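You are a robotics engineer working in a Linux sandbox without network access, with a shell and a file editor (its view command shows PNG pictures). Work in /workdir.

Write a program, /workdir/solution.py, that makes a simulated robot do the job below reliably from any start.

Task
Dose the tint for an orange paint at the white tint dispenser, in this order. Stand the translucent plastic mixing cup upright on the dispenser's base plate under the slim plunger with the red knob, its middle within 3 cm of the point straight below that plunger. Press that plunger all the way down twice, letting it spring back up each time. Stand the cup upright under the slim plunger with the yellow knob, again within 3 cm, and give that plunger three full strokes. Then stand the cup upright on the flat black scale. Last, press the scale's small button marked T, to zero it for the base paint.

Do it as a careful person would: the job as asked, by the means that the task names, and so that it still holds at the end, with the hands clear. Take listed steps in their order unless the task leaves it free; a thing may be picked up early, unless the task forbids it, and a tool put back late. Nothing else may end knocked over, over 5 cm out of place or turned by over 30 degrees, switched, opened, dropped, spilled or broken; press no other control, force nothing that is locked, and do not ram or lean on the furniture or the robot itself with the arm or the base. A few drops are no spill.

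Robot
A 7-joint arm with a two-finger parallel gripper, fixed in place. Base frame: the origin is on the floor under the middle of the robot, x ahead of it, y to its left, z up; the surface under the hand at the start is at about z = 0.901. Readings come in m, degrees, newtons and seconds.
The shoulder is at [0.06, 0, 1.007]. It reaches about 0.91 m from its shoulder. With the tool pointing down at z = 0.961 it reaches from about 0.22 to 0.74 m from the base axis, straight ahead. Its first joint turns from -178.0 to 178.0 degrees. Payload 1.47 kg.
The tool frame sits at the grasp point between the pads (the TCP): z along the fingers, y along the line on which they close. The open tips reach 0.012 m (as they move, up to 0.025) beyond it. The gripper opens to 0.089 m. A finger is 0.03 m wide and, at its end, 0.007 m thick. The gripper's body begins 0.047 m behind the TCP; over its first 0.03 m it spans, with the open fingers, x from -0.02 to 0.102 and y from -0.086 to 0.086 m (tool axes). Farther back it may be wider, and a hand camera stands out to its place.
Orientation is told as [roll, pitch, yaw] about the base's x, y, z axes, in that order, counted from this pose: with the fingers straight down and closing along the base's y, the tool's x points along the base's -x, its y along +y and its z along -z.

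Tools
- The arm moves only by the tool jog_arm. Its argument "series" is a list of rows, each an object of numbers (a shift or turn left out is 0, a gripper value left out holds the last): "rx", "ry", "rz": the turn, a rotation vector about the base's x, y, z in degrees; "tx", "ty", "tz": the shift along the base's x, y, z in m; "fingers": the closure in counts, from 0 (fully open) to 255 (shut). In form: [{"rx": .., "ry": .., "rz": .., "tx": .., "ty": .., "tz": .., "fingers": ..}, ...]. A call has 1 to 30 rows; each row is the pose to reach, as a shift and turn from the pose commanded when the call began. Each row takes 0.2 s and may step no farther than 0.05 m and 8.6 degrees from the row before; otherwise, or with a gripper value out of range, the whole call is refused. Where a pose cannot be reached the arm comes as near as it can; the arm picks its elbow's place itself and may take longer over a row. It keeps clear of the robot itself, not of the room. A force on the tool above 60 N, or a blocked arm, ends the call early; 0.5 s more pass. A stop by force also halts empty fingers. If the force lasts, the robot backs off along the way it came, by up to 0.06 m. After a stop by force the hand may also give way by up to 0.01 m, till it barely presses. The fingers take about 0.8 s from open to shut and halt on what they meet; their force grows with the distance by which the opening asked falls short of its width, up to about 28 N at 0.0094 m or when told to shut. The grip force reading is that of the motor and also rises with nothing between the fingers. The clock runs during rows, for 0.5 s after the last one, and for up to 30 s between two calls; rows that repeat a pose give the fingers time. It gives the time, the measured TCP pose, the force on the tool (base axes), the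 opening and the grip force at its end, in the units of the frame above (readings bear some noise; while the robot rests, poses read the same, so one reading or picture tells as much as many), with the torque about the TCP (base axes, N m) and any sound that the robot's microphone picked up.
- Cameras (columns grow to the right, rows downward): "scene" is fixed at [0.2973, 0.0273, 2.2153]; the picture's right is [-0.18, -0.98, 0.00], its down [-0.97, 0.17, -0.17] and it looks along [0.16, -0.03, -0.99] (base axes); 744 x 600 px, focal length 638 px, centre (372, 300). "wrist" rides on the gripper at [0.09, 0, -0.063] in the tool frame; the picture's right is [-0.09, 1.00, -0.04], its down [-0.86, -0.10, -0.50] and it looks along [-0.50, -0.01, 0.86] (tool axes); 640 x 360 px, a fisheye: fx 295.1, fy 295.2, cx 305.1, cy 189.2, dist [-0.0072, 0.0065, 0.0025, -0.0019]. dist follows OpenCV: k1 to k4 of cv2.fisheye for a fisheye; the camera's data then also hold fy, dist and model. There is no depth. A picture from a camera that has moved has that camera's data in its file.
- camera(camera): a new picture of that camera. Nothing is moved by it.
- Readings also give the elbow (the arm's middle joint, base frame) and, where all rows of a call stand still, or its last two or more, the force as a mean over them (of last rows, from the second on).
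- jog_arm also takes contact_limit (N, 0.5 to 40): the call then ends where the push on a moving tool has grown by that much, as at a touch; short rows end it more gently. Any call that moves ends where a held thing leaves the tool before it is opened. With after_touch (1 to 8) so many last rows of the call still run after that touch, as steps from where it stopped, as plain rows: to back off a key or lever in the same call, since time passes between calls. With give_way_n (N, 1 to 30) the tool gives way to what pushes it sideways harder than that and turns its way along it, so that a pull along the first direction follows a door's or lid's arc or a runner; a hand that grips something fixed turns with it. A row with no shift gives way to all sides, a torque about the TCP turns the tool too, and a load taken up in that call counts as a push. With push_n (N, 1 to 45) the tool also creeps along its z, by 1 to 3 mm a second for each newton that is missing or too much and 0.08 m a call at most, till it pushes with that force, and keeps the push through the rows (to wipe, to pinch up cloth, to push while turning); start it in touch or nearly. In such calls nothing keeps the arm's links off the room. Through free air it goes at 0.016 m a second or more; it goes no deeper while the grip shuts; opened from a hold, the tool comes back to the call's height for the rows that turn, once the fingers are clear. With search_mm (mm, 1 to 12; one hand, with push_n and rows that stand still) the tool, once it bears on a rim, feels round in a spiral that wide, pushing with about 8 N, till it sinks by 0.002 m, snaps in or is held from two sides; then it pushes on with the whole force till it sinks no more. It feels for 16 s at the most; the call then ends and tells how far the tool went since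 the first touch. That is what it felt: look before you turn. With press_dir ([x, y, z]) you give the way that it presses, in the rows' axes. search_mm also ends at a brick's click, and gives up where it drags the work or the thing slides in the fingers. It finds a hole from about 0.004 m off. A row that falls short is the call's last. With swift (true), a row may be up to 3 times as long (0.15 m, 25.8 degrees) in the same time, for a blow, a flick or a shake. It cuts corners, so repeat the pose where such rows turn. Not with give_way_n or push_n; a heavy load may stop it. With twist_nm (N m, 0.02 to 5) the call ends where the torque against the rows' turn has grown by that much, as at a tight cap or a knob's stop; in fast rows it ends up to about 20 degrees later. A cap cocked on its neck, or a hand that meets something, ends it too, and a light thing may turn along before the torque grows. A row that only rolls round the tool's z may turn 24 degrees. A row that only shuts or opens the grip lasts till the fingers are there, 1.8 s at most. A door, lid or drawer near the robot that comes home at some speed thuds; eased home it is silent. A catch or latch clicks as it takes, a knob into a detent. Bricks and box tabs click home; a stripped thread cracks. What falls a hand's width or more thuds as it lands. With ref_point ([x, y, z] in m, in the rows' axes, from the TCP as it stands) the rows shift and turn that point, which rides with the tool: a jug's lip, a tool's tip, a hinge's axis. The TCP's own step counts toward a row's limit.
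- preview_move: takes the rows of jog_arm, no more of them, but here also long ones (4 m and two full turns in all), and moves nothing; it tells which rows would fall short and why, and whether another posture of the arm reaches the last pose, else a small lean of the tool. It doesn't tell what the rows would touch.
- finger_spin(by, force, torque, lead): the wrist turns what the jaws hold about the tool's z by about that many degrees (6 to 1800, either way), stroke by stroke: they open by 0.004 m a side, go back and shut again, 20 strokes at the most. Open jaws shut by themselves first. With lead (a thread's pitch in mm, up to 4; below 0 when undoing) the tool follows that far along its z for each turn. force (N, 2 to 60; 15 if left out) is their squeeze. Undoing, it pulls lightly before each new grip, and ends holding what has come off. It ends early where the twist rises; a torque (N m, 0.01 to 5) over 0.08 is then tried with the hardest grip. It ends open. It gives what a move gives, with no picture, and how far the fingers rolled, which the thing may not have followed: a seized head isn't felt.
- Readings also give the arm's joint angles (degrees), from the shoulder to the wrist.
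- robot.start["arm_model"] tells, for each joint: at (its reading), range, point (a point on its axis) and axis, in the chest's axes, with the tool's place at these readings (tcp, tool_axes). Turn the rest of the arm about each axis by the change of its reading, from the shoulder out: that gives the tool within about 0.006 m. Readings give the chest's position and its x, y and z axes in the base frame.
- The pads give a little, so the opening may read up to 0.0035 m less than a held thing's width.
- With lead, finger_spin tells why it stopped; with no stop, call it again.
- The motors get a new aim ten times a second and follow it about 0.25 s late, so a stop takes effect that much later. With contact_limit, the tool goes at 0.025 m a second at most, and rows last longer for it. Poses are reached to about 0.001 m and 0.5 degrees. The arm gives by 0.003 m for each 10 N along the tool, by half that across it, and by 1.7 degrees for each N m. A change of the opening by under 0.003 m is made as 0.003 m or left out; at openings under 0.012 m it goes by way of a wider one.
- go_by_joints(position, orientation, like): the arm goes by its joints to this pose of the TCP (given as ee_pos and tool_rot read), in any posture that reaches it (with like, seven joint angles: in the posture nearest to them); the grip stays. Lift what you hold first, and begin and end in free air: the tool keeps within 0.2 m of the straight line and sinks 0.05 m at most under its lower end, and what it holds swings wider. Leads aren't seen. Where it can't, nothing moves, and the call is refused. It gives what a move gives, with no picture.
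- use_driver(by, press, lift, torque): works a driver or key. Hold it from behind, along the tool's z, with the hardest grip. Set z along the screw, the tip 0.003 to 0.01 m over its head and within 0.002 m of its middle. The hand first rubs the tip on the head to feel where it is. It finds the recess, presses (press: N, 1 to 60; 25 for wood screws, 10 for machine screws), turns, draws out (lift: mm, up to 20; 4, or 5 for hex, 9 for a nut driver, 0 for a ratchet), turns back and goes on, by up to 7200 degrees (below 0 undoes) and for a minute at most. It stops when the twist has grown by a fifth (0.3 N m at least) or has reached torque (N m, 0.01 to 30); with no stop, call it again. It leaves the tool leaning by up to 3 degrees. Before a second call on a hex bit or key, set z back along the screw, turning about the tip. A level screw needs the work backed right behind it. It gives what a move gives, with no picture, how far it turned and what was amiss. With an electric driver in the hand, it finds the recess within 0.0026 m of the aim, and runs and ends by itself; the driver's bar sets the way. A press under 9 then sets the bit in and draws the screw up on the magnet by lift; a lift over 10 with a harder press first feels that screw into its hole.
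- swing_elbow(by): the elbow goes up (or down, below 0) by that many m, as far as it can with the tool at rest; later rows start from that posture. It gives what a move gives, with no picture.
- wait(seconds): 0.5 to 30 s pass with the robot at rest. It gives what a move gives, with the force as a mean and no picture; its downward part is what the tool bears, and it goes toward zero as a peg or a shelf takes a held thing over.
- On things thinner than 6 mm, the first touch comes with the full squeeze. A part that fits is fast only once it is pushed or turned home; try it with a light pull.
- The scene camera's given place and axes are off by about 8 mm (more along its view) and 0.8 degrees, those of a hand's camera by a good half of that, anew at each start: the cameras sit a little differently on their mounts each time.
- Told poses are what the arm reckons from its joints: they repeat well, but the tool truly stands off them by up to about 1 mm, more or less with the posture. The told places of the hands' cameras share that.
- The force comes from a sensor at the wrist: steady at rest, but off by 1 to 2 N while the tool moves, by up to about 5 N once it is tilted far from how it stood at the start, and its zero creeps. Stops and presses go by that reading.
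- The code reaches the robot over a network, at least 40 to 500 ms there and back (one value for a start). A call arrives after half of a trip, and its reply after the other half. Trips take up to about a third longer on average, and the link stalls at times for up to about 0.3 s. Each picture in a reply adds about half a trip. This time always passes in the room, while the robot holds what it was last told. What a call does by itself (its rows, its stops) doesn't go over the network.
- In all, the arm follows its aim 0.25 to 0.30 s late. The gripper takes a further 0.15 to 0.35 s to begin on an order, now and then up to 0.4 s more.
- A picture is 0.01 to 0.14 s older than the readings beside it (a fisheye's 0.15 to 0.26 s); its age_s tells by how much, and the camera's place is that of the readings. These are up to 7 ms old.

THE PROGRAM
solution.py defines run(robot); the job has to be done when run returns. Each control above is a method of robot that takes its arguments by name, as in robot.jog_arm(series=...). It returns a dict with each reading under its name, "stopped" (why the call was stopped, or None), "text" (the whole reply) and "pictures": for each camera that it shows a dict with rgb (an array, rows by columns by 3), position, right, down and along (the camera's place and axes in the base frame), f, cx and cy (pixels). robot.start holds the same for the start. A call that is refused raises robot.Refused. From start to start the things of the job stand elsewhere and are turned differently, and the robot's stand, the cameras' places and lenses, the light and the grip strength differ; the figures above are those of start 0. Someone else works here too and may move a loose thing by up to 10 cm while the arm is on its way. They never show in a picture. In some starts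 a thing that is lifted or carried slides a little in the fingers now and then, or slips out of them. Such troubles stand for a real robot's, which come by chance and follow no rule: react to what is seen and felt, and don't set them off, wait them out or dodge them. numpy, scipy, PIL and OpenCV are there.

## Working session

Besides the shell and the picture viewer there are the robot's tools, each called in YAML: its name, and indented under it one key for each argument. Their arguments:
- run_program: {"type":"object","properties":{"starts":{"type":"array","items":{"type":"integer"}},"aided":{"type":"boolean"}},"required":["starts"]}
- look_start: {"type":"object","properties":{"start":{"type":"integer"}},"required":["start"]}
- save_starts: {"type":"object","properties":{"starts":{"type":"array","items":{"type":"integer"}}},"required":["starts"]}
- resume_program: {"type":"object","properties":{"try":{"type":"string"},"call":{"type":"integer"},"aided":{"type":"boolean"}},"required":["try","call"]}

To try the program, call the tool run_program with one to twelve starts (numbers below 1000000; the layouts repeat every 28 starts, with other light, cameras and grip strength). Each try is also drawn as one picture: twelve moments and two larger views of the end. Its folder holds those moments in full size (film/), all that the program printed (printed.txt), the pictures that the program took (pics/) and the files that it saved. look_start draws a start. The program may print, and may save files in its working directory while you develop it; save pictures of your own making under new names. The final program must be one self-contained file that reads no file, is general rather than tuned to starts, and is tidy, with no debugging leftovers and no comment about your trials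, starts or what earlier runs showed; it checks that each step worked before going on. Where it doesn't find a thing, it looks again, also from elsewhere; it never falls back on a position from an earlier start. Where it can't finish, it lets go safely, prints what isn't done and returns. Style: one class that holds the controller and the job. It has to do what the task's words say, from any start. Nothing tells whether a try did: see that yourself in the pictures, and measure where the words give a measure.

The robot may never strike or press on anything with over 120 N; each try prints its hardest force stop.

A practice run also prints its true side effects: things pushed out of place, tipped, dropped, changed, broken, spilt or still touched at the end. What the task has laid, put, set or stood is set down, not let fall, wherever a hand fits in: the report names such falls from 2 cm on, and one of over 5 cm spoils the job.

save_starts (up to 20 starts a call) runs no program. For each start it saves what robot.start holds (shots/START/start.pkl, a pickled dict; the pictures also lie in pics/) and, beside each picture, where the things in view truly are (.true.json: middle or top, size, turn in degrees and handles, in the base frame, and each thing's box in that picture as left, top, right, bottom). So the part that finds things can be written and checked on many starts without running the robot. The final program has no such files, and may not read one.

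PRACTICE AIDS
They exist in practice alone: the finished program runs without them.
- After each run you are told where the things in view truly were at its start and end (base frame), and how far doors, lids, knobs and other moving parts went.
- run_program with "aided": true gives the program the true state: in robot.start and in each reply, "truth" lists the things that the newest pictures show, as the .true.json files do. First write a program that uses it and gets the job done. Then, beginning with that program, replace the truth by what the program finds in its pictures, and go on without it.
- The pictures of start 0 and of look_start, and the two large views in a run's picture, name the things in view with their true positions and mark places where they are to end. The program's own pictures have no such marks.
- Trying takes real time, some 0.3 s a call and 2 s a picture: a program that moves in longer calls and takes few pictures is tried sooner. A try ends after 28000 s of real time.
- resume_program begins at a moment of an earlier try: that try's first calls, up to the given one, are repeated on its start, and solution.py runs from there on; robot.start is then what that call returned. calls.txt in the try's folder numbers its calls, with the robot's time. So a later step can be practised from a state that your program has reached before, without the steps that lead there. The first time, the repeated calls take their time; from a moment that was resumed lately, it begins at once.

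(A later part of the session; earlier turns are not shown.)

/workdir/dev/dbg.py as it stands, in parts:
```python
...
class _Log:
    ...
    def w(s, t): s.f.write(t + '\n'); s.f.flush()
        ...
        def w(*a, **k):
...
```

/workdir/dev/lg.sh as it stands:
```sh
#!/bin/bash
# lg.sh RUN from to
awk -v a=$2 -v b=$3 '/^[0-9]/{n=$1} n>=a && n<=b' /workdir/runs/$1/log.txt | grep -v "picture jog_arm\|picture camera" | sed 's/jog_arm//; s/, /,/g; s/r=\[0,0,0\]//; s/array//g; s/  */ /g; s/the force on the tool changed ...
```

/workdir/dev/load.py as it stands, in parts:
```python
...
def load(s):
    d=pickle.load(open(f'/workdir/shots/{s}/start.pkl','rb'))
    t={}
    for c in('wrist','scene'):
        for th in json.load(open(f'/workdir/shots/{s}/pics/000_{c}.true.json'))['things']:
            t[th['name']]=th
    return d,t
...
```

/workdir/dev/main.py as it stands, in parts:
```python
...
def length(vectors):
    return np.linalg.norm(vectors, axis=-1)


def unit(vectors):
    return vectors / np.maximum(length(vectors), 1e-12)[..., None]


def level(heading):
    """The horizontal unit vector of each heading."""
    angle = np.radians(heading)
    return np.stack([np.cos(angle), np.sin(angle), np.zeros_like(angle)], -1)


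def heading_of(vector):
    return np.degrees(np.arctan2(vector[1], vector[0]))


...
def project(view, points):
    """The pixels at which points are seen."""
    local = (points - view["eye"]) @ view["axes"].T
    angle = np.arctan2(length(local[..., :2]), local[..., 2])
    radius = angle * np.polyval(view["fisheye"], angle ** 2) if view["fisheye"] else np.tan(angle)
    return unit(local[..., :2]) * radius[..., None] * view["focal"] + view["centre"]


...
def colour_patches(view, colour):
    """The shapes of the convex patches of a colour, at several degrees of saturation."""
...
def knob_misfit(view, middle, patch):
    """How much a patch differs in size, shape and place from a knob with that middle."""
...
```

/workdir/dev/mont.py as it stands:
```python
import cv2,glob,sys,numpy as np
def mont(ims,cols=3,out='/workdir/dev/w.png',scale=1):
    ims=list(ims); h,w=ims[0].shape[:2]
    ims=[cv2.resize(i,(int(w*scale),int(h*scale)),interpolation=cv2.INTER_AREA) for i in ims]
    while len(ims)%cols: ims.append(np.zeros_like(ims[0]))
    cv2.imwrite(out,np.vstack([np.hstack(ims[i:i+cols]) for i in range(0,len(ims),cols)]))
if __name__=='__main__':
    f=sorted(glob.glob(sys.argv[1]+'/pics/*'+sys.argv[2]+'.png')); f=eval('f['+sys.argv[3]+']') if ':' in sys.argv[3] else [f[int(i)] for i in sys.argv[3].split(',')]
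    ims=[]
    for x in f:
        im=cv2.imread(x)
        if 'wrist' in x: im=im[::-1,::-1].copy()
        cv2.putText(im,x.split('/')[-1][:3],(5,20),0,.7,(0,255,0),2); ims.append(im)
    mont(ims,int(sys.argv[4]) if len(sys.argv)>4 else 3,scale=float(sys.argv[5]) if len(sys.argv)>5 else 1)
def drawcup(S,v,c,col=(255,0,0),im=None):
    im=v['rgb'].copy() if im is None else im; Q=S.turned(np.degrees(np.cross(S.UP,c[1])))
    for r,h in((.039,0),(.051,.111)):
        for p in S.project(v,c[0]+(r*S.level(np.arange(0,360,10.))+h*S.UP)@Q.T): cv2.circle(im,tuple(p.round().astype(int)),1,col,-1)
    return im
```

View /workdir/dev/w.png

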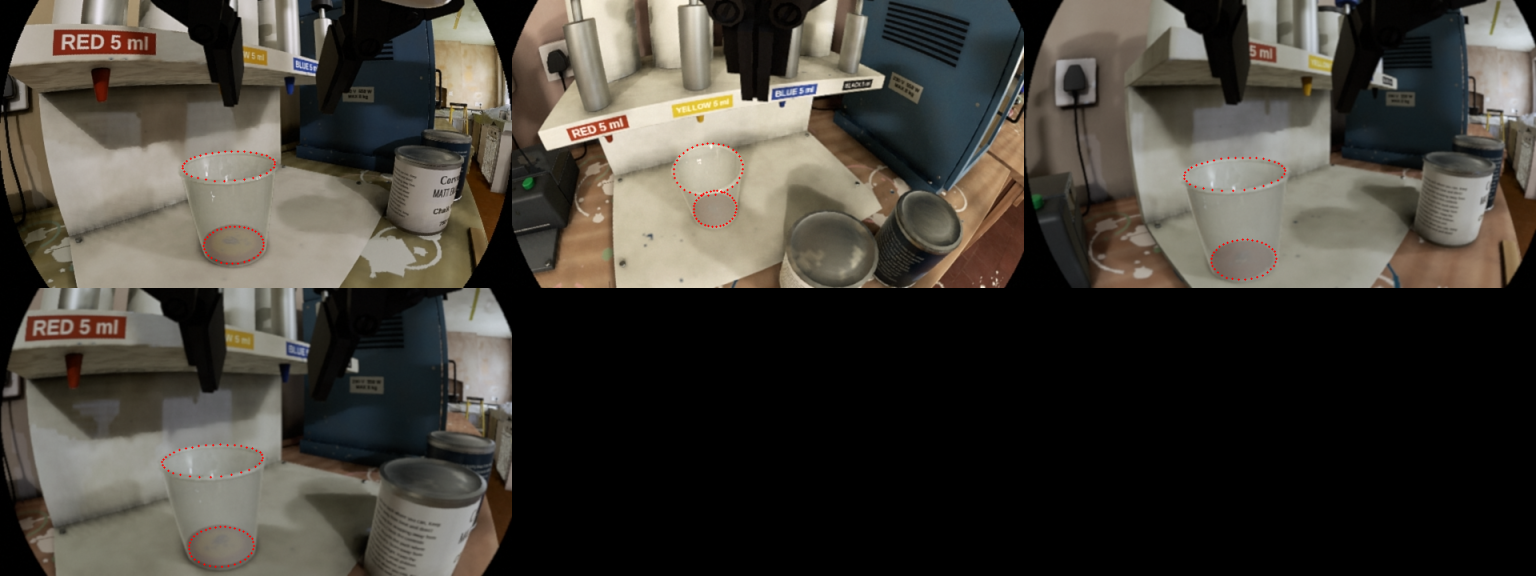

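```bash
cd /workdir && cat > dev/pv.py <<'E'
import sys,pickle,numpy as np,cv2
sys.path.insert(0,'/workdir/dev')
import main as S
from mont import drawcup
def views(r):
    L=pickle.load(open(f'/workdir/runs/{r}/log.pkl','rb')); V={}
    for n,name,a,k,out,tr in L['calls']:
        if isinstance(a[0],list):
            if name=='knob_from_two_views': V[f'a']=(a[0][0],name,out,a); V['b']=(a[0][1],name,out,a)
            else: V['m']=(a[0][-1],name,out,a)
        else: V[str(n)]=(a[0],name,out,a)
    return V
if __name__=='__main__':
    ims=[]
    for a in sys.argv[1:-2]:
        r,c=a.split(':'); V=views(r)
        for n in c.split(','):
            v,name,out,_=V[n]; im=v['rgb'].copy()
            if name=='fit_cup' and out is not None:
                foot,ax=out; e1=S.unit(np.cross(ax,[1,0,0])); e2=np.cross(ax,e1); t=np.linspace(0,6.28,30)[:,None]
                for h,rr in((0,.039),(.11,.051)):
                    for p in S.project(v,foot+h*ax+rr*(np.cos(t)*e1+np.sin(t)*e2)): cv2.circle(im,tuple(int(round(q)) for q in p),1,(255,0,0),-1)
            im=im[::-1,::-1,::-1].copy() if v['fisheye'] else im[...,::-1].copy()
            im=cv2.resize(im,(640,360)); cv2.putText(im,f'{r[-4:]}:{n}',(5,25),0,.8,(0,255,0),2); ims.append(im)
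    cols=int(sys.argv[-2]); s=float(sys.argv[-1])
    while len(ims)%cols: ims.append(ims[0]*0)
    M=np.vstack([np.hstack(ims[i:i+cols]) for i in range(0,len(ims),cols)])
    cv2.imwrite('/workdir/dev/w.png',cv2.resize(M,None,fx=s,fy=s,interpolation=cv2.INTER_AREA))
E
rm dev/w.png; python3 dev/pv.py 024_start202:a,b,m,217 2 1; sed -n 90,125p dev/collect.py; cat dev/kin.py | head -40
```

```text
    def press(k,n,name):
        R3=ori(bear(k)-20,50); print('press roomy',roomy(k+.012*Z-tip(R3),R3))
        b.move(k-.05*Z-.17*U,ori(bear(k)-25,25),fingers=255); snap('cupcheck')
        b.move(k+.03*Z-tip(R3)-.08*U,R3); snap('hover')
        b.move(k+.025*Z-tip(R3))
        def swivel():
            w=b.p-.247*b.R[:,2]+.06*b.R[:,0]-SH; w/=np.linalg.norm(w); up=Z-w*w[2]; up/=np.linalg.norm(up); e=b.last['elbow']-SH
            return round(np.degrees(np.arctan2(e@np.cross(w,up),e@up)))
        sw=[swivel()]
        while abs(sw[-1])<42 and len(sw)<4:
            b.last=robot.swing_elbow(by=-.02); sw.append(swivel())
        b.move(k+.012*Z-tip(R3)); snap('above'); print('swivel',sw,swivel())
        deep=k-.018*Z-tip(R3)
        for i in range(n):
            b.move(deep,step=.006); out=[]
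            for j in range(10):
                l=b.last; now=[t['now'] for t in l['truth'] if t['name']==name][0]; out.append((round(1000*(l['ee_pos'][2]-(k-tip(R3))[2]),1),l['force'][2],now))
                if len(out)>1 and out[-2][0]-out[-1][0]<.6: break
                b.move(b.p-.004*Z)
            print('press',out); deep=b.p+.004*Z
            if i==0: snap('pressed')
            b.move(k+.012*Z-tip(R3),step=.01)
        b.move(k+.03*Z-tip(R3)-.13*U)
    try:
        snap('start'); snap('start','scene')
        mid=(red+yel)/2
        look('knob',mid,.30,45,12); look('knob',mid,.24,55,50,aim=20); snap('knob','scene'); look('knob',mid,.26,35,20,aim=42); look('knob',mid,.24,62,20,aim=10)
        look('strip',at(-.2,.15,.06),.36,8,30); snap('strip','scene'); look('strip',at(-.2,-.02,.06),.36,8,20); look('strip',at(-.2,-.18,.06),.36,8,20); snap('strip','scene')
        for off in(25,65):
            look('near',np.array(T['mixing cup']['centre']),.25,20,off)
        place(red-.005*U,z0+.012,None,'red')
        press(red,2,'red tint plunger')
        place(yel-.005*U,z0+.012,None,'yellow')
        press(yel,3,'yellow tint plunger')
        pan=np.array(T['paint scale pan']['top'])
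        look('scale',pan-.04*U,.3,10,20); look('scale',pan-.04*U,.3,10,55)
import numpy as np
from scipy.spatial.transform import Rotation as Rot
from base import ori, DOWN
class Arm:
    def __init__(s,st):
        m=st['arm_model']; s.q0=np.array(m['at']); s.lim=np.array(m['range']); c=np.array(st['chest position'])
        s.P=np.array(m['point'])+c; s.A=np.array(m['axis']); s.A/=np.linalg.norm(s.A,axis=1,keepdims=True); s.t=np.array(m['tcp'])+c; s.R=np.array(m['tool_axes']).T
    def fk(s,q):
        R=np.eye(3); t=np.zeros(3); P=[];A=[]
        Rs=Rot.from_rotvec(s.A*np.radians(q-s.q0)[:,None]).as_matrix()
        for i in range(7):
            P.append(R@s.P[i]+t); A.append(R@s.A[i])
            t=t+R@(s.P[i]-Rs[i]@s.P[i]); R=R@Rs[i]
        return R@s.t+t,R@s.R,np.array(P),np.array(A)
    def jac(s,q):
        p,R,P,A=s.fk(q); return p,R,np.vstack([np.cross(A,p-P).T,A.T])
    def ik(s,q,p1,R1,it=60):
        q=np.array(q,float)
        for _ in range(it):
            p,R,J=s.jac(q); e=np.r_[p1-p,Rot.from_matrix(R1@R.T).as_rotvec()]
            if np.linalg.norm(e)<1e-4: return q
            d=J.T@np.linalg.solve(J@J.T+1e-5*np.eye(6),e); d*=min(1,.15/abs(d).max()); q+=np.degrees(d)
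        return None
    def swivel(s,q):
        p,R,P,A=s.fk(q); w=P[4]-P[0]; w/=np.linalg.norm(w); e=P[3]-P[0]
        up=np.array([0,0,1.]); up-=w*(up@w); up/=np.linalg.norm(up); right=np.cross(w,up)
        return np.degrees(np.arctan2(e@right,e@up))
    def family(s,q,p,R,n=30,step=6):
        out=[q]
        for sg in(1,-1):
            c=q.copy(); prev=None
            for k in range(n):
                nv=np.linalg.svd(s.jac(c)[2])[2][-1]
                if prev is None: nv*=sg*np.sign(nv[2])
                elif nv@prev<0: nv=-nv
                prev=nv; c=s.ik(c+nv*step,p,R)
                if c is None: break
                out=out+[c] if sg>0 else [c]+out
        return out
```

View /workdir/dev/w.png

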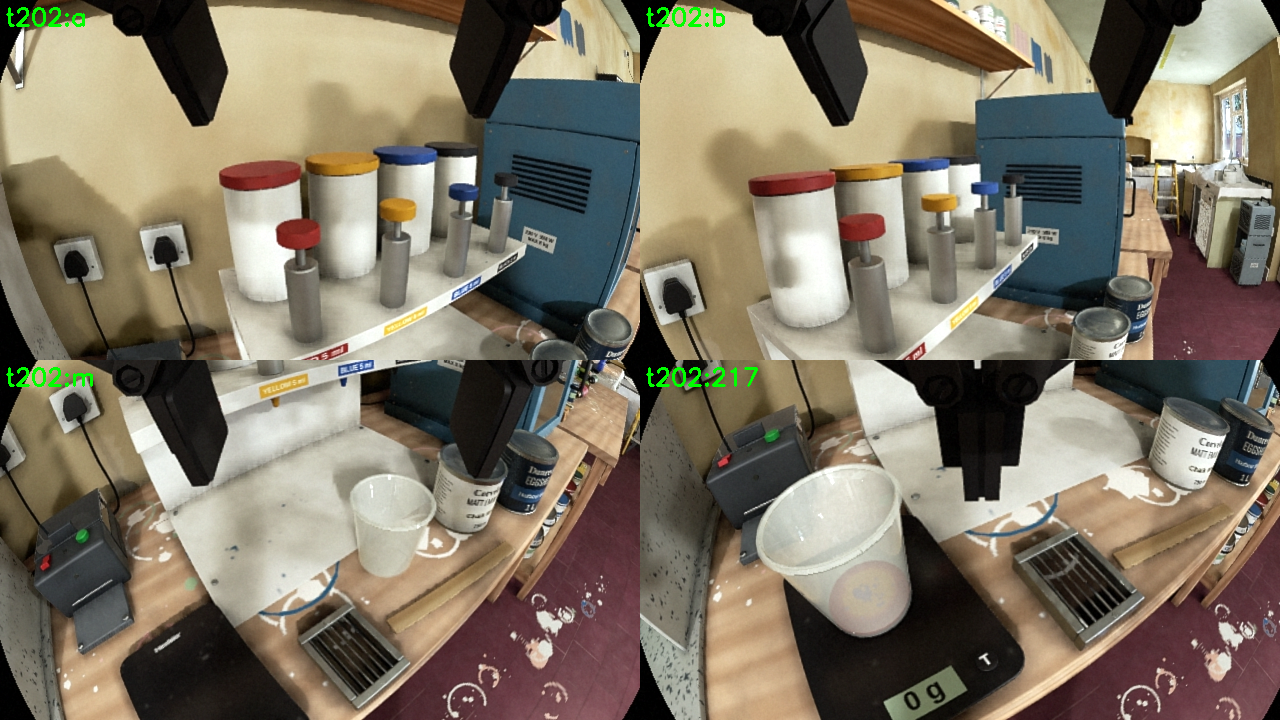

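```bash
cd /workdir && cat > dev/k2.py <<'E'
import pickle,glob,sys,numpy as np
sys.path.insert(0,'/workdir/dev')
import main as S
np.set_printoptions(precision=1,suppress=True,linewidth=200)
for f in sorted(glob.glob('/workdir/runs/0*/log.pkl')):
    if len(sys.argv)>1 and not any(a in f for a in sys.argv[1:]): continue
    L=pickle.load(open(f,'rb')); o=f.split('/')[3][4:]
    for n,name,a,k,out,tr in L['calls']:
        if name=='mount_error' and out is not None: o+=f' m{1000*out}'
        if name=='knob_from_two_views' and tr and out is not None:
            x=[t for t in tr+L['rec'][4][4].get('truth',[]) if t['name']==a[1]+' tint plunger'][0]
            top=np.r_[x['centre'][:2],x['foot_top_z'][1]]; mid=top-.007*S.UP
            o+=f'\n   {a[1]:6s} err {1000*(out-top)}'
            for v in a[0]:
                p=min(S.colour_patches(v,a[1]),key=lambda p:S.knob_misfit(v,out-.007*S.UP,p))
                o+=f' res {p[0]-S.project(v,mid)} mis {S.knob_misfit(v,out-.007*S.UP,p):.2f}'
            w=[S.unit(mid-v['eye']) for v in a[0]]; o+=f' angle {np.degrees(np.arccos(w[0]@w[1])):.0f}'
    print(o)
E
python3 dev/k2.py
```

```text
Traceback (most recent call last):
  File "/workdir/dev/k2.py", line 8, in <module>
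    for n,name,a,k,out,tr in L['calls']:
                             ~^^^^^^^^^
TypeError: list indices must be integers or slices, not str
```

```bash
cd /workdir && sed -i "s/^    L=pickle.load(open(f,'rb')); o=/    if f<'\/workdir\/runs\/016': continue\n    L=pickle.load(open(f,'rb')); o=/" dev/k2.py && python3 dev/k2.py
```

```text
Traceback (most recent call last):
  File "/workdir/dev/k2.py", line 13, in <module>
    top=np.r_[x['centre'][:2],x['foot_top_z'][1]]; mid=top-.007*S.UP
                              ~^^^^^^^^^^^^^^
KeyError: 'foot_top_z'
```

```bash
cd /workdir && sed -i "s/x\['foot_top_z'\]\[1\]/x['centre'][2]+.0105/" dev/k2.py && python3 dev/k2.py
```

```text
start198 m[-1.9  1.3 -4.3]
   red    err [-4.4 -1.1  2.1] res [0.1 0.6] mis 0.14 res [-2.5  0.5] mis 0.06 angle 26
   yellow err [ 7.4 -3.9 -1.1] res [-2.7  1.3] mis 0.12 res [0.8 1. ] mis 0.06 angle 25
start199 m[ 1.8  0.1 -6. ]
   red    err [-3.1  0.4 -0.9] res [-2.  -1.4] mis 0.08 res [-3.2 -1.4] mis 0.03 angle 21
   yellow err [-0.3 -3.8 -2.9] res [-0.9 -1.2] mis 0.07 res [-0.4 -1.9] mis 0.05 angle 18
start200 m[ 1.1  2.8 -6.5]
   red    err [ 0.8 -1.8 -0.9] res [-2.  -0.6] mis 0.04 res [-1.2  0.2] mis 0.07 angle 25
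   yellow err [ 1.6 -2.8 -2.3] res [-1.7 -1. ] mis 0.08 res [-0.9 -1.2] mis 0.06 angle 21
start201 m[-1.8  1.6  0.3]
   red    err [ 4.5  0.6 -0.4] res [-1.6  0.7] mis 0.02 res [0.4 1.3] mis 0.07 angle 21
   yellow err [-2.1  0.1  1.5] res [0.5 0.7] mis 0.08 res [-0.3  0.8] mis 0.07 angle 17
start202 m[-11.   -0.2   3.7]
   red    err [2.7 0.  2.2] res [-1.4  3.1] mis 0.02 res [-0.1  3.4] mis 0.03 angle 20
   yellow err [-8.  1.  5.] res [2.4 2.6] mis 0.05 res [0.3 2.3] mis 0.07 angle 16
start203 m[ 0.5 -2.   2.1]
   red    err [-1.  -0.9  0.3] res [ 0.6 -0.2] mis 0.07 res [-0.5 -0.2] mis 0.07 angle 21
   yellow err [ 3.5  0.8 -0.9] res [-1.   0.1] mis 0.07 res [-0.1  0.3] mis 0.08 angle 21
start204 m[-0.6 -5.7 -7.1]
   red    err [ 3.4 -0.9 -3.7] res [-2.3 -2.3] mis 0.03 res [-0.9 -1.6] mis 0.07 angle 20
   yellow err [-7.   0.  -1.1] res [ 0.2 -2.7] mis 0.08 res [-1.4 -2.1] mis 0.08 angle 16
start205 m[-6.7  5.4  2.2]
   red    err [ 3.3 -1.1 -2. ] res [-2.4 -0.6] mis 0.04 res [-1.9 -0.7] mis 0.03 angle 19
   yellow err [-1.8 -1.4 -0.3] res [-0.7 -0.4] mis 0.04 res [-1.4 -0.6] mis 0.08 angle 15
start206 m[-0.7 -0.3  1.1]
   red    err [-2.3 -0.3  1.5] res [-0.3  0.6] mis 0.09 res [-1.4  1. ] mis 0.05 angle 26
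   yellow err [ 4.1 -2.9 -0.6] res [-0.9  0.6] mis 0.08 res [0.8 0.5] mis 0.07 angle 22
start207 m[-1.8  5.6  3.7]
   red    err [-0.2 -2.2  0.4] res [-2.   0.4] mis 0.08 res [-2.4  0.9] mis 0.05 angle 24
   yellow err [ 3.  -2.8 -0.6] res [-1.6  0.6] mis 0.04 res [-0.2  0.3] mis 0.07 angle 21
start208 m[-1.5 -3.6  2.2]
   red    err [-4.5  4.7  1.7] res [ 1.5 -0.7] mis 0.11 res [-1.6  0.1] mis 0.07 angle 26
   yellow err [ 1.5 -5.  -3.5] res [-1.8 -2.1] mis 0.15 res [ 0.8 -1.4] mis 0.09 angle 25
```

```bash
cd /workdir && cat > dev/k3.py <<'E'
import pickle,glob,sys,numpy as np,cv2
sys.path.insert(0,'/workdir/dev')
import main as S
rows=[]
for r in sys.argv[1:]:
    L=pickle.load(open(f'/workdir/runs/{r}/log.pkl','rb')); ims=[]
    for n,name,a,k,out,tr in L['calls']:
        if name=='knob_from_two_views':
            x=[t for t in tr+L['rec'][4][4].get('truth',[]) if t['name']==a[1]+' tint plunger'][0]
            mid=np.r_[x['centre'][:2],x['centre'][2]+.0035]
            for v in a[0]:
                c=S.project(v,mid).round().astype(int); im=cv2.resize(v['rgb'][c[1]-35:c[1]+35,c[0]-35:c[0]+35],None,fx=5,fy=5,interpolation=cv2.INTER_CUBIC)
                ring = .02 * S.level(np.arange(0, 360, 15.0)) + .007 * S.UP
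                for p in S.project(v,mid+np.r_[ring,-ring]): cv2.circle(im,tuple(((p-c+35.5)*5).astype(int).tolist()),1,(0,255,0),-1)
                for p in S.colour_patches(v,a[1]): cv2.circle(im,tuple(((p[0]-c+35.5)*5).astype(int).tolist()),2,(0,0,255),-1)
                ims.append(im[::-1,::-1,::-1])
    rows.append(np.hstack(ims))
cv2.imwrite('/workdir/dev/w.png',np.vstack(rows))
E
python3 dev/k3.py 016_start198 024_start202
```

```text
(no output)
```

View /workdir/dev/w.png

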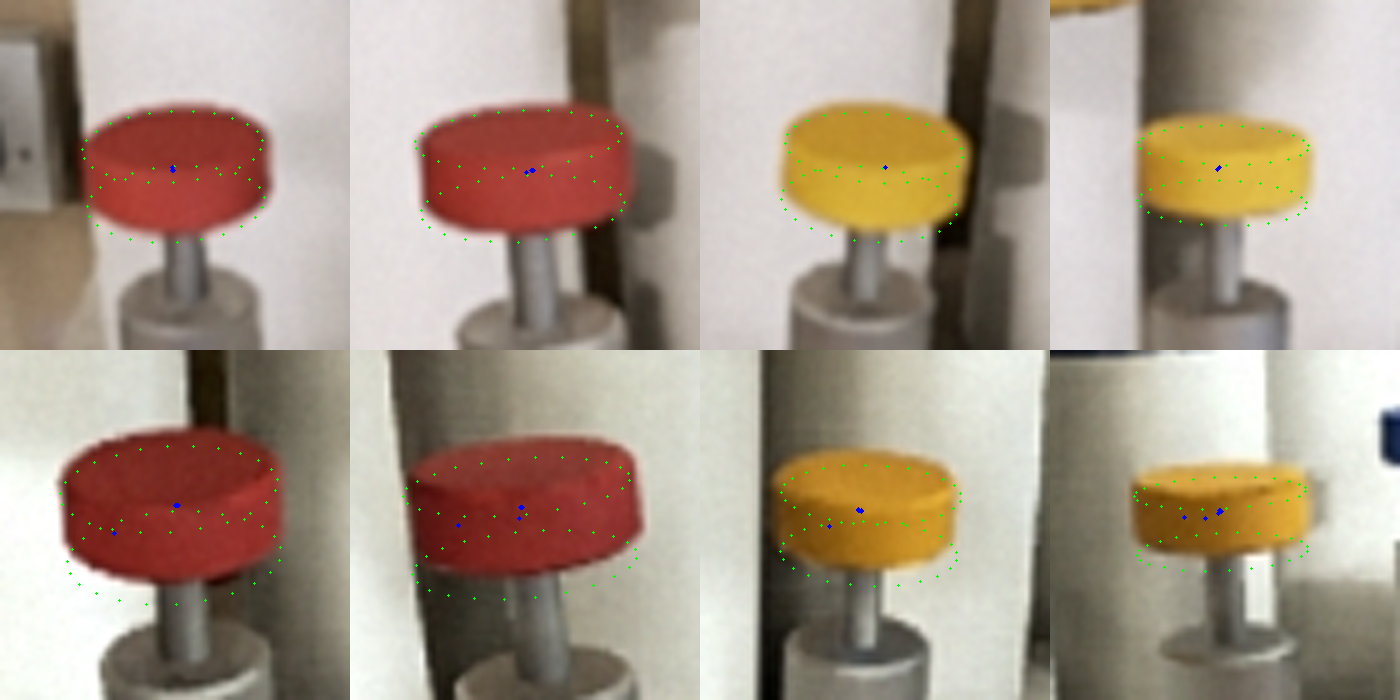

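```bash
cd /workdir && dev/lg.sh 024_start204 14 52 175 | grep -v "preview\|look_at" | sed 's/ J=\[[^]]*\]//; s/ fit_cup -> ((\[[^]]*\]),//'; echo; dev/lg.sh 024_start208 14 62 175| grep "fit_cup" | sed 's/ fit_cup -> ((\[[^]]*\]),//'; cat > dev/cs.py <<'E'
import pickle,glob,sys,numpy as np,collections
sys.path.insert(0,'/workdir/dev')
import main as S
np.set_printoptions(precision=1,suppress=True,linewidth=200)
E=collections.defaultdict(list)
for f in sorted(glob.glob('/workdir/runs/0*/log.pkl')):
    if f<'/workdir/runs/'+sys.argv[1]: continue
    L=pickle.load(open(f,'rb')); st={r[0]:r[1] for r in L['rec']}
    for n,name,a,k,out,tr in L['calls']:
        if name=='fit_cup' and tr:
            x=[t for t in tr if t['name']=='mixing cup']
            kind=st[n][1] if st[n][1]!='look_at' else st[n][2]
            if not x or out is None: print(f.split('/')[3],n,kind,'truth' if x else 'absent',out); continue
            c=np.array(x[0]['centre']); e=out[0]+.055*a[2]*out[1]-c; w=S.level(S.heading_of(c-a[0]['eye']))
            if kind=='close_in': kind+=' far' if S.length(c-a[0]['eye'])>.21 else ' near'
            e=1000*np.array([e@w,e@np.cross(S.UP,w),e[2]]); E[kind].append(np.r_[e,x[0]['tilt']])
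            if S.length(e)>8 or x[0]['tilt']>3 or out[1][2]<1: print(f.split('/')[3],n,kind,e,'tilt',x[0]['tilt'],np.degrees(out[1][:2]),'size %.3f'%a[2])
for k,v in E.items(): v=np.array(v); print(k,len(v),'mean',v.mean(0),'std',v.std(0),'max',abs(v).max(0))
E
python3 dev/cs.py 024
```

```text
([0.,0.,1.])) mid [0.4083 0.4115 0.9469] TRUE [0.411,0.414,0.946] tilt 0
([0.,0.,1.])) mid [0.4093 0.413 0.9447] TRUE [0.411,0.414,0.946] tilt 0
([0.,0.,1.])) mid [0.4099 0.4136 0.9437] TRUE [0.411,0.414,0.946] tilt 0
28 dose/bring_cup/close_in n=7 d=[-32,-3,-17] r=[7,-28,-25] 130 -> p=[0.288,0.3811,1.086] F=[0.1,0.0,1.3] gap=0.0431 
([0.,0.,1.])) mid [0.4112 0.4131 0.9435] TRUE [0.411,0.414,0.946] tilt 0
31 dose/bring_cup/close_in n=3 d=[54,-6,-45] 130 -> p=[0.342,0.375,1.0405] F=[0.1,0.1,1.5] gap=0.0431 
([0.,0.,1.])) mid [0.4114 0.4122 0.9469] TRUE [0.411,0.414,0.946] tilt 0
34 dose/bring_cup/close_in n=1 d=[1,-1,4] -> p=[0.3429,0.3741,1.0446] F=[0.2,0.3,1.3] gap=0.0431 
35 dose/bring_cup {'contact_limit': 4} n=3 d=[61,-5,-51] -> p=[0.4039,0.3687,0.9927] F=[0.1,0.1,1.5] gap=0.0431 
36 dose/bring_cup/pinch n=9 d=[0,0,0] 255 -> p=[0.4039,0.3687,0.9928] F=[0.1,0.1,1.5] gap=0.0109 
37 dose/bring_cup/pinch n=1 d=[0,0,0] 255 -> p=[0.4039,0.3687,0.9928] F=[0.0,0.1,1.4] gap=0.0109 
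38 dose/bring_cup/carry n=3 d=[0,0,22] -> p=[0.4032,0.3689,1.0152] F=[-0.2,0.1,1.0] gap=0.0109 
([0.,0.,1.])) mid [0.414 0.4122 0.9693] TRUE [0.414,0.414,0.969] tilt 1
41 dose/bring_cup/carry n=7 d=[125,-60,0] r=[0,0,-2] -> p=[0.5292,0.3086,1.022] F=[-0.6,-0.8,9.1] gap=0.0053 
([ 0.2334,-0.2471, 0.9405])) mid [0.5299 0.3678 0.9684] TRUE [0.53,0.369,0.969] tilt 19
44 dose/bring_cup/carry n=4 d=[24,-29,-7] r=[0,1,0] -> p=[0.5508,0.281,1.0174] F=[-4.4,-0.6,12.8] gap=0.0059 
45 dose/let_go {'contact_limit': 3} n=21 d=[0,0,-60] -> p=[0.5519,0.2804,1.021] F=[-1.8,-0.2,6.7] gap=0.0053 stopped in row 3: CONTACT
46 dose/let_go n=1 d=[0,0,0] 130 -> p=[0.5522,0.2807,1.0224] F=[0.0,0.5,1.3] gap=0.044 
47 dose/let_go n=8 d=[-114,11,97] -> p=[0.4374,0.2911,1.1137] F=[-0.1,0.3,1.1] gap=0.044 
([0.,0.,1.])) mid [0.5324 0.3403 0.9538] TRUE [0.529,0.342,0.958] tilt 0
52 dose/pump n=8 d=[59,-7,203] r=[0,-28,0] 255 -> p=[0.4468,0.2876,1.3243] F=[0.2,0.4,1.2] gap=0.0 

([0.,0.,1.])) mid [ 0.4609 -0.156 0.9651] TRUE [0.462,-0.157,0.963] tilt 0
([0.,0.,1.])) mid [ 0.4622 -0.156 0.9636] TRUE [0.462,-0.157,0.963] tilt 0
([0.,0.,1.])) mid [ 0.462 -0.1566 0.9626] TRUE [0.462,-0.157,0.963] tilt 0
([0.,0.,1.])) mid [ 0.4011 -0.1826 0.964 ] TRUE [0.401,-0.18,0.963] tilt 0
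([0.,0.,1.])) mid [ 0.4014 -0.1794 0.9628] TRUE [0.401,-0.18,0.963] tilt 0
([0.,0.,1.])) mid [ 0.4009 -0.1824 0.9637] TRUE [0.401,-0.18,0.963] tilt 0
([0.,0.,1.])) mid [ 0.4031 -0.1863 0.9888] TRUE [0.403,-0.186,0.988] tilt 1
([0.,0.,1.])) mid [ 0.5163 -0.1995 0.9875] TRUE [0.516,-0.199,0.987] tilt 1
([0.,0.,1.])) mid [ 0.6314 -0.2162 0.9872] TRUE [0.632,-0.215,0.987] tilt 1
([0.,0.,1.])) mid [ 0.63 -0.2166 0.9732] TRUE [0.631,-0.216,0.975] tilt 0
024_start202 164 close_in far [ 8.7 -0.9 -1.5] tilt 0 [0. 0.] size 0.992
024_start204 43 carry [-0.5 -1.1 -0.5] tilt 19 [ 13.4 -14.2] size 1.003
024_start204 180 carry [-1.  -1.  -0.9] tilt 4 [0. 0.] size 1.003
024_start206 92 close_in far [ 9.2 -0.4 -2. ] tilt 0 [0. 0.] size 1.001
024_start206 113 find_cup [11.5 -1.1 -2.9] tilt 0 [0. 0.] size 1.001
024_start206 168 close_in far [ 9.7 -0.5 -2. ] tilt 0 [0. 0.] size 1.001
024_start207 105 find_cup [ 9.2 -1.8 -3.2] tilt 0 [0. 0.] size 1.002
find_cup 64 mean [ 0.8 -0.7 -0.2  0. ] std [3.  1.  2.1 0. ] max [11.5  2.4  5.   0. ]
close_in near 24 mean [ 2.1 -0.9  0.1  0. ] std [2.2 0.6 0.8 0. ] max [7.2 1.9 1.9 0. ]
carry 68 mean [ 0.7 -0.6  0.3  1.3] std [1.3 0.6 0.8 2.3] max [ 4.9  2.7  2.4 19. ]
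close_in far 16 mean [ 2.9 -0.9 -1.1  0. ] std [4.1 0.7 0.7 0. ] max [9.7 2.1 2.4 0. ]
```

```bash
cd /workdir && python3 dev/pv.py 024_start204:33,40,43,51 2 1; cat > solution.py <<'E'
def run(robot):
    for i in range(7):
        r=robot.jog_arm(series=[{'tx':.125/7,'ty':-.06/7,'rz':-2/7}])
        t=robot.camera(camera='wrist')['truth']
        print(r['ee_pos'],r['force'],r['finger_gap'],[(x['centre'],x['tilt'],x['foot_top_z']) for x in t if x['name']=='mixing cup'])
E
```

```text
(no output)
```

View /workdir/dev/w.png

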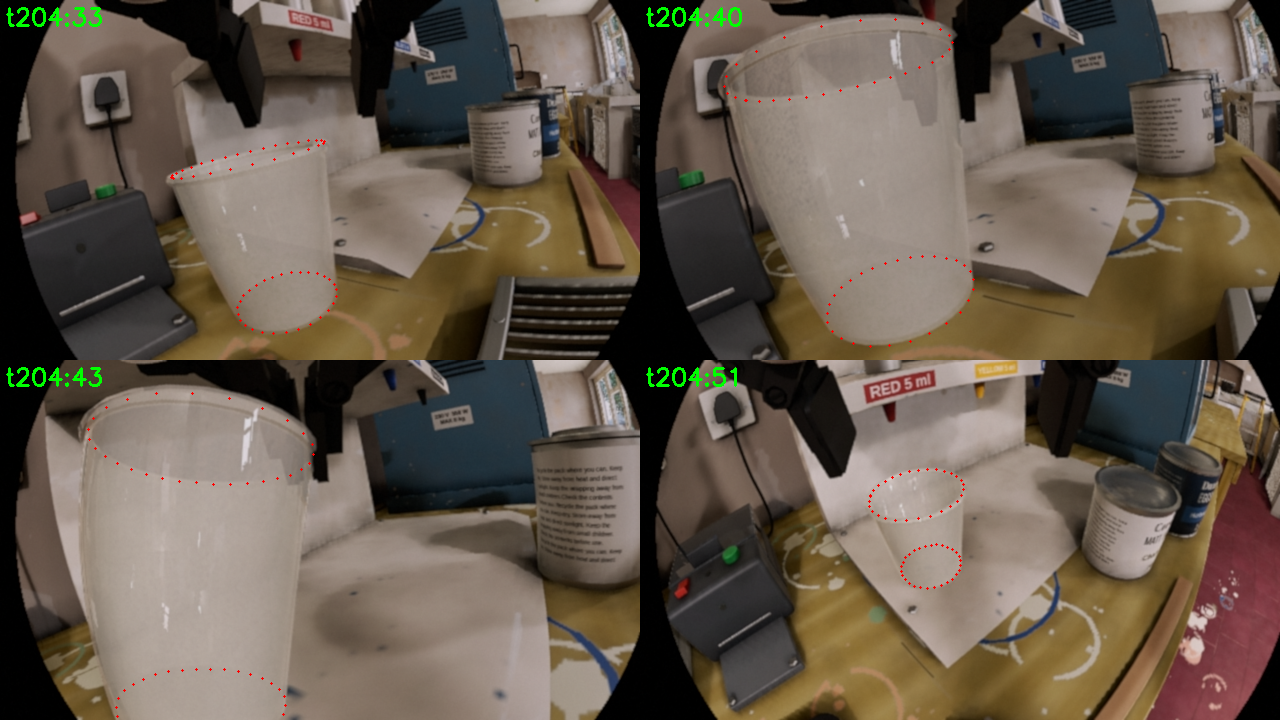

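resume_program:
  try: "024_start204"
  call: 40
  aided: true

```text
start 204: the program ran to its end; ended at 43 s after 14 calls; force stops 0; side effects: mixing cup is still touched; picture: runs/025_start204/film.png
truly, at the start (base frame, m): mixing cup middle [0.411, 0.414, 0.946], turned -69.0 degrees; tint dispenser stand top [0.665, 0.226, 0.903], turned -49.0 degrees; red tint plunger middle [0.54, 0.355, 1.261], slid to -0.0 (shut 0.0, open 0.016); yellow tint plunger middle [0.619, 0.264, 1.261], slid to -0.0 (shut 0.0, open 0.016); paint scale pan top [0.218, 0.435, 0.909], turned -51.0 degrees; paint scale tare button middle [0.172, 0.327, 0.91], slid to -0.0 (shut 0.0, open 0.002); paint tin lid middle [0.531, 0.081, 1.002], turned -53.0 degrees; paddle stick middle [0.378, 0.098, 0.894], turned -52.0 degrees; white base tin middle [0.531, 0.081, 0.945], turned -53.0 degrees; blue tint plunger middle [0.697, 0.174, 1.261], slid to -0.0 (shut 0.0, open 0.016); eggshell paint tin middle [0.601, -0.073, 0.955], turned -65.0 degrees; air vent cover middle [0.269, 0.277, 0.901], turned -137.0 degrees
truly, at the end (base frame, m): mixing cup middle [0.543, 0.356, 0.96], turned -75.0 degrees; tint dispenser stand top [0.665, 0.226, 0.903], turned -49.0 degrees; red tint plunger middle [0.54, 0.355, 1.261], slid to -0.0 (shut 0.0, open 0.016); yellow tint plunger middle [0.619, 0.264, 1.261], slid to -0.0 (shut 0.0, open 0.016); paint scale pan top [0.218, 0.435, 0.909], turned -51.0 degrees; paint scale tare button middle [0.172, 0.327, 0.91], slid to -0.0 (shut 0.0, open 0.002); paint tin lid middle [0.531, 0.081, 1.002], turned -53.0 degrees; white base tin middle [0.531, 0.081, 0.945], turned -53.0 degrees; label printer print button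 middle [0.463, 0.566, 0.997], slid to -0.0 (shut 0.0, open 0.004); air vent cover middle [0.269, 0.277, 0.901], turned -137.0 degrees; paddle stick middle [0.378, 0.098, 0.894], turned -52.0 degrees; blue tint plunger middle [0.697, 0.174, 1.261], slid to -0.0 (shut 0.0, open 0.016); label printer power switch middle [0.411, 0.627, 0.994], turned to -12.0 degrees (shut -12.0, open 12.0); label printer lid middle [0.508, 0.658, 0.983], turned to -0.0 degrees (shut 0.0, open 100.0); paint scale middle [0.204, 0.424, 0.9], turned -51.0 degrees; label printer cord middle [0.643, 0.671, 0.975]
truly, parts that move: red tint plunger slides from 0 (shut) to 16 (open) mm: -0 at the start, -0 to -0 on the way, -0 at the end; yellow tint plunger slides from 0 (shut) to 16 (open) mm: -0 at the start, -0 to -0 on the way, -0 at the end; paint scale tare button slides from 0 (shut) to 2 (open) mm: -0 at the start, -0 to -0 on the way, -0 at the end; blue tint plunger slides from 0 (shut) to 16 (open) mm: -0 at the start, -0 to -0 on the way, -0 at the end; spray booth fan switch turns from -12 (shut) to 12 (open) degrees: -12 at the start, -12 to -12 on the way, -12 at the end; label printer print button slides from 0 (shut) to 4 (open) mm: -0 at the start, -0 to -0 on the way, -0 at the end; label printer power switch turns from -12 (shut) to 12 (open) degrees: -12 at the start, -12 to -12 on the way, -12 at the end; label printer lid turns from 0 (shut) to 100 (open) degrees: -0 at the start, -0 to -0 on the way, -0 at the end
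[0.4216, 0.3599, 1.0152] [-0.1, -0.2, 1.0] 0.0109 [([0.433, 0.405, 0.97], 1, [0.913, 1.026])]
[0.4389, 0.3514, 1.0148] [0.3, -0.2, 1.3] 0.0109 [([0.45, 0.396, 0.969], 1, [0.913, 1.025])]
[0.4566, 0.3431, 1.0149] [0.1, 0.2, 1.3] 0.0096 [([0.47, 0.39, 0.959], 1, [0.903, 1.015])]
[0.4752, 0.3346, 1.0146] [-0.4, 0.5, 2.5] 0.0093 [([0.489, 0.382, 0.96], 1, [0.903, 1.016])]
[0.4927, 0.3268, 1.0151] [0.1, 0.1, 1.1] 0.0093 [([0.507, 0.374, 0.96], 1, [0.903, 1.017])]
[0.5111, 0.3172, 1.0151] [-0.3, 0.3, 1.0] 0.0093 [([0.525, 0.364, 0.96], 1, [0.903, 1.017])]
[0.5292, 0.3092, 1.0152] [-0.2, 0.5, 1.4] 0.0093 [([0.543, 0.356, 0.96], 2, [0.903, 1.017])]
```

```bash
cd /workdir && cat > solution.py <<'E'
import numpy as np
def run(robot):
    U=np.array([np.cos(np.radians(6)),np.sin(np.radians(6))]); Y=np.array([.592,.178])
    def show(r,tag):
        t=robot.camera(camera='wrist')['truth']; x=[x for x in t if x['name']=='mixing cup'][0]
        print(tag,r['ee_pos'],r['tool_rot'],r['force'],bool(r['stopped']),'u',round((x['centre'][:2]-Y)@U,3),'lift',round(x['centre'][2]-.96,3))
    show(robot.jog_arm(series=[{}]),'start')
    for du in (0,-.009,-.007,-.007,-.007):
        robot.jog_arm(series=[{'tx':du*U[0],'ty':du*U[1]}])
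        r=robot.jog_arm(series=[{'tz':.002*i} for i in range(1,21)],contact_limit=3); show(r,'up')
        if not r['stopped']: break
        robot.jog_arm(series=[{'tz':-.01}])
E
```

```text
(no output)
```

resume_program:
  try: "016_start198"
  call: 124
  aided: true

```text
start 198: the program ran to its end; ended at 172 s after 22 calls; force stops 0; side effects: mixing cup is still touched; picture: runs/026_start198/film.png
truly, at the start (base frame, m): mixing cup middle [0.401, 0.105, 0.948], turned 56.0 degrees; tint dispenser stand top [0.608, 0.12, 0.905], turned -84.0 degrees; red tint plunger middle [0.58, 0.298, 1.262], slid to -0.0 (shut 0.0, open 0.016); yellow tint plunger middle [0.592, 0.178, 1.262], slid to -0.0 (shut 0.0, open 0.016); paint scale pan top [0.371, 0.424, 0.911], turned -88.0 degrees; paint scale tare button middle [0.268, 0.366, 0.912], slid to -0.0 (shut 0.0, open 0.002); paint tin lid middle [0.427, -0.078, 1.003], turned -33.0 degrees; blue tint plunger middle [0.604, 0.059, 1.262], slid to -0.0 (shut 0.0, open 0.016); black tint plunger middle [0.616, -0.06, 1.262], slid to -0.0 (shut 0.0, open 0.016); white base tin middle [0.427, -0.078, 0.946], turned -33.0 degrees; paddle stick middle [0.303, 0.056, 0.895], turned -84.0 degrees; eggshell paint tin middle [0.403, -0.217, 0.957], turned -107.0 degrees; air vent cover middle [0.329, 0.237, 0.903], turned 162.0 degrees
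truly, at the end (base frame, m): mixing cup middle [0.567, 0.168, 1.047], turned 37.0 degrees; red tint plunger middle [0.58, 0.298, 1.262], slid to -0.0 (shut 0.0, open 0.016); yellow tint plunger middle [0.592, 0.178, 1.262], slid to -0.0 (shut 0.0, open 0.016); paint scale pan top [0.371, 0.424, 0.911], turned -88.0 degrees; paint scale tare button middle [0.268, 0.366, 0.912], slid to -0.0 (shut 0.0, open 0.002); blue tint plunger middle [0.604, 0.059, 1.262], slid to -0.0 (shut 0.0, open 0.016); paint tin lid middle [0.427, -0.078, 1.003], turned -33.0 degrees; black tint plunger middle [0.616, -0.06, 1.262], slid to -0.0 (shut 0.0, open 0.016); white base tin middle [0.427, -0.078, 0.946], turned -33.0 degrees; air vent cover middle [0.329, 0.237, 0.903], turned 162.0 degrees; paddle stick middle [0.303, 0.056, 0.895], turned -84.0 degrees; paint scale middle [0.353, 0.423, 0.902], turned -88.0 degrees; eggshell paint tin middle [0.403, -0.217, 0.957], turned -107.0 degrees; label printer print button middle [0.639, 0.515, 0.999], slid to -0.0 (shut 0.0, open 0.004)
truly, parts that move: red tint plunger slides from 0 (shut) to 16 (open) mm: -0 at the start, -0 to 16 on the way, -0 at the end; yellow tint plunger slides from 0 (shut) to 16 (open) mm: -0 at the start, -0 to -0 on the way, -0 at the end; paint scale tare button slides from 0 (shut) to 2 (open) mm: -0 at the start, -0 to -0 on the way, -0 at the end; blue tint plunger slides from 0 (shut) to 16 (open) mm: -0 at the start, -0 to -0 on the way, -0 at the end; black tint plunger slides from 0 (shut) to 16 (open) mm: -0 at the start, -0 to -0 on the way, -0 at the end; spray booth fan switch turns from -12 (shut) to 12 (open) degrees: -12 at the start, -12 to -12 on the way, -12 at the end; label printer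 print button slides from 0 (shut) to 4 (open) mm: -0 at the start, -0 to -0 on the way, -0 at the end; label printer power switch turns from -12 (shut) to 12 (open) degrees: -12 at the start, -12 to -12 on the way, -12 at the end
start [0.5692, 0.1357, 1.0214] [7.8, -50.0, -41.9] [-3.1, -1.9, 1.8] False u 0.003 lift 0.013
up [0.5689, 0.1354, 1.0536] [7.9, -50.1, -41.9] [-4.4, -2.6, 0.8] True u 0.003 lift 0.045
up [0.5598, 0.1348, 1.0715] [7.7, -50.1, -41.8] [-4.0, -1.7, 0.2] True u -0.006 lift 0.063
up [0.5527, 0.1339, 1.0771] [7.6, -50.1, -41.6] [-4.3, -2.2, 0.5] True u -0.013 lift 0.068
up [0.5466, 0.1333, 1.1056] [7.5, -50.0, -41.4] [-3.0, -1.9, 1.4] True u -0.019 lift 0.097
up [0.5396, 0.1326, 1.1057] [8.0, -49.8, -41.8] [-3.0, -2.1, 1.7] True u -0.026 lift 0.097
```

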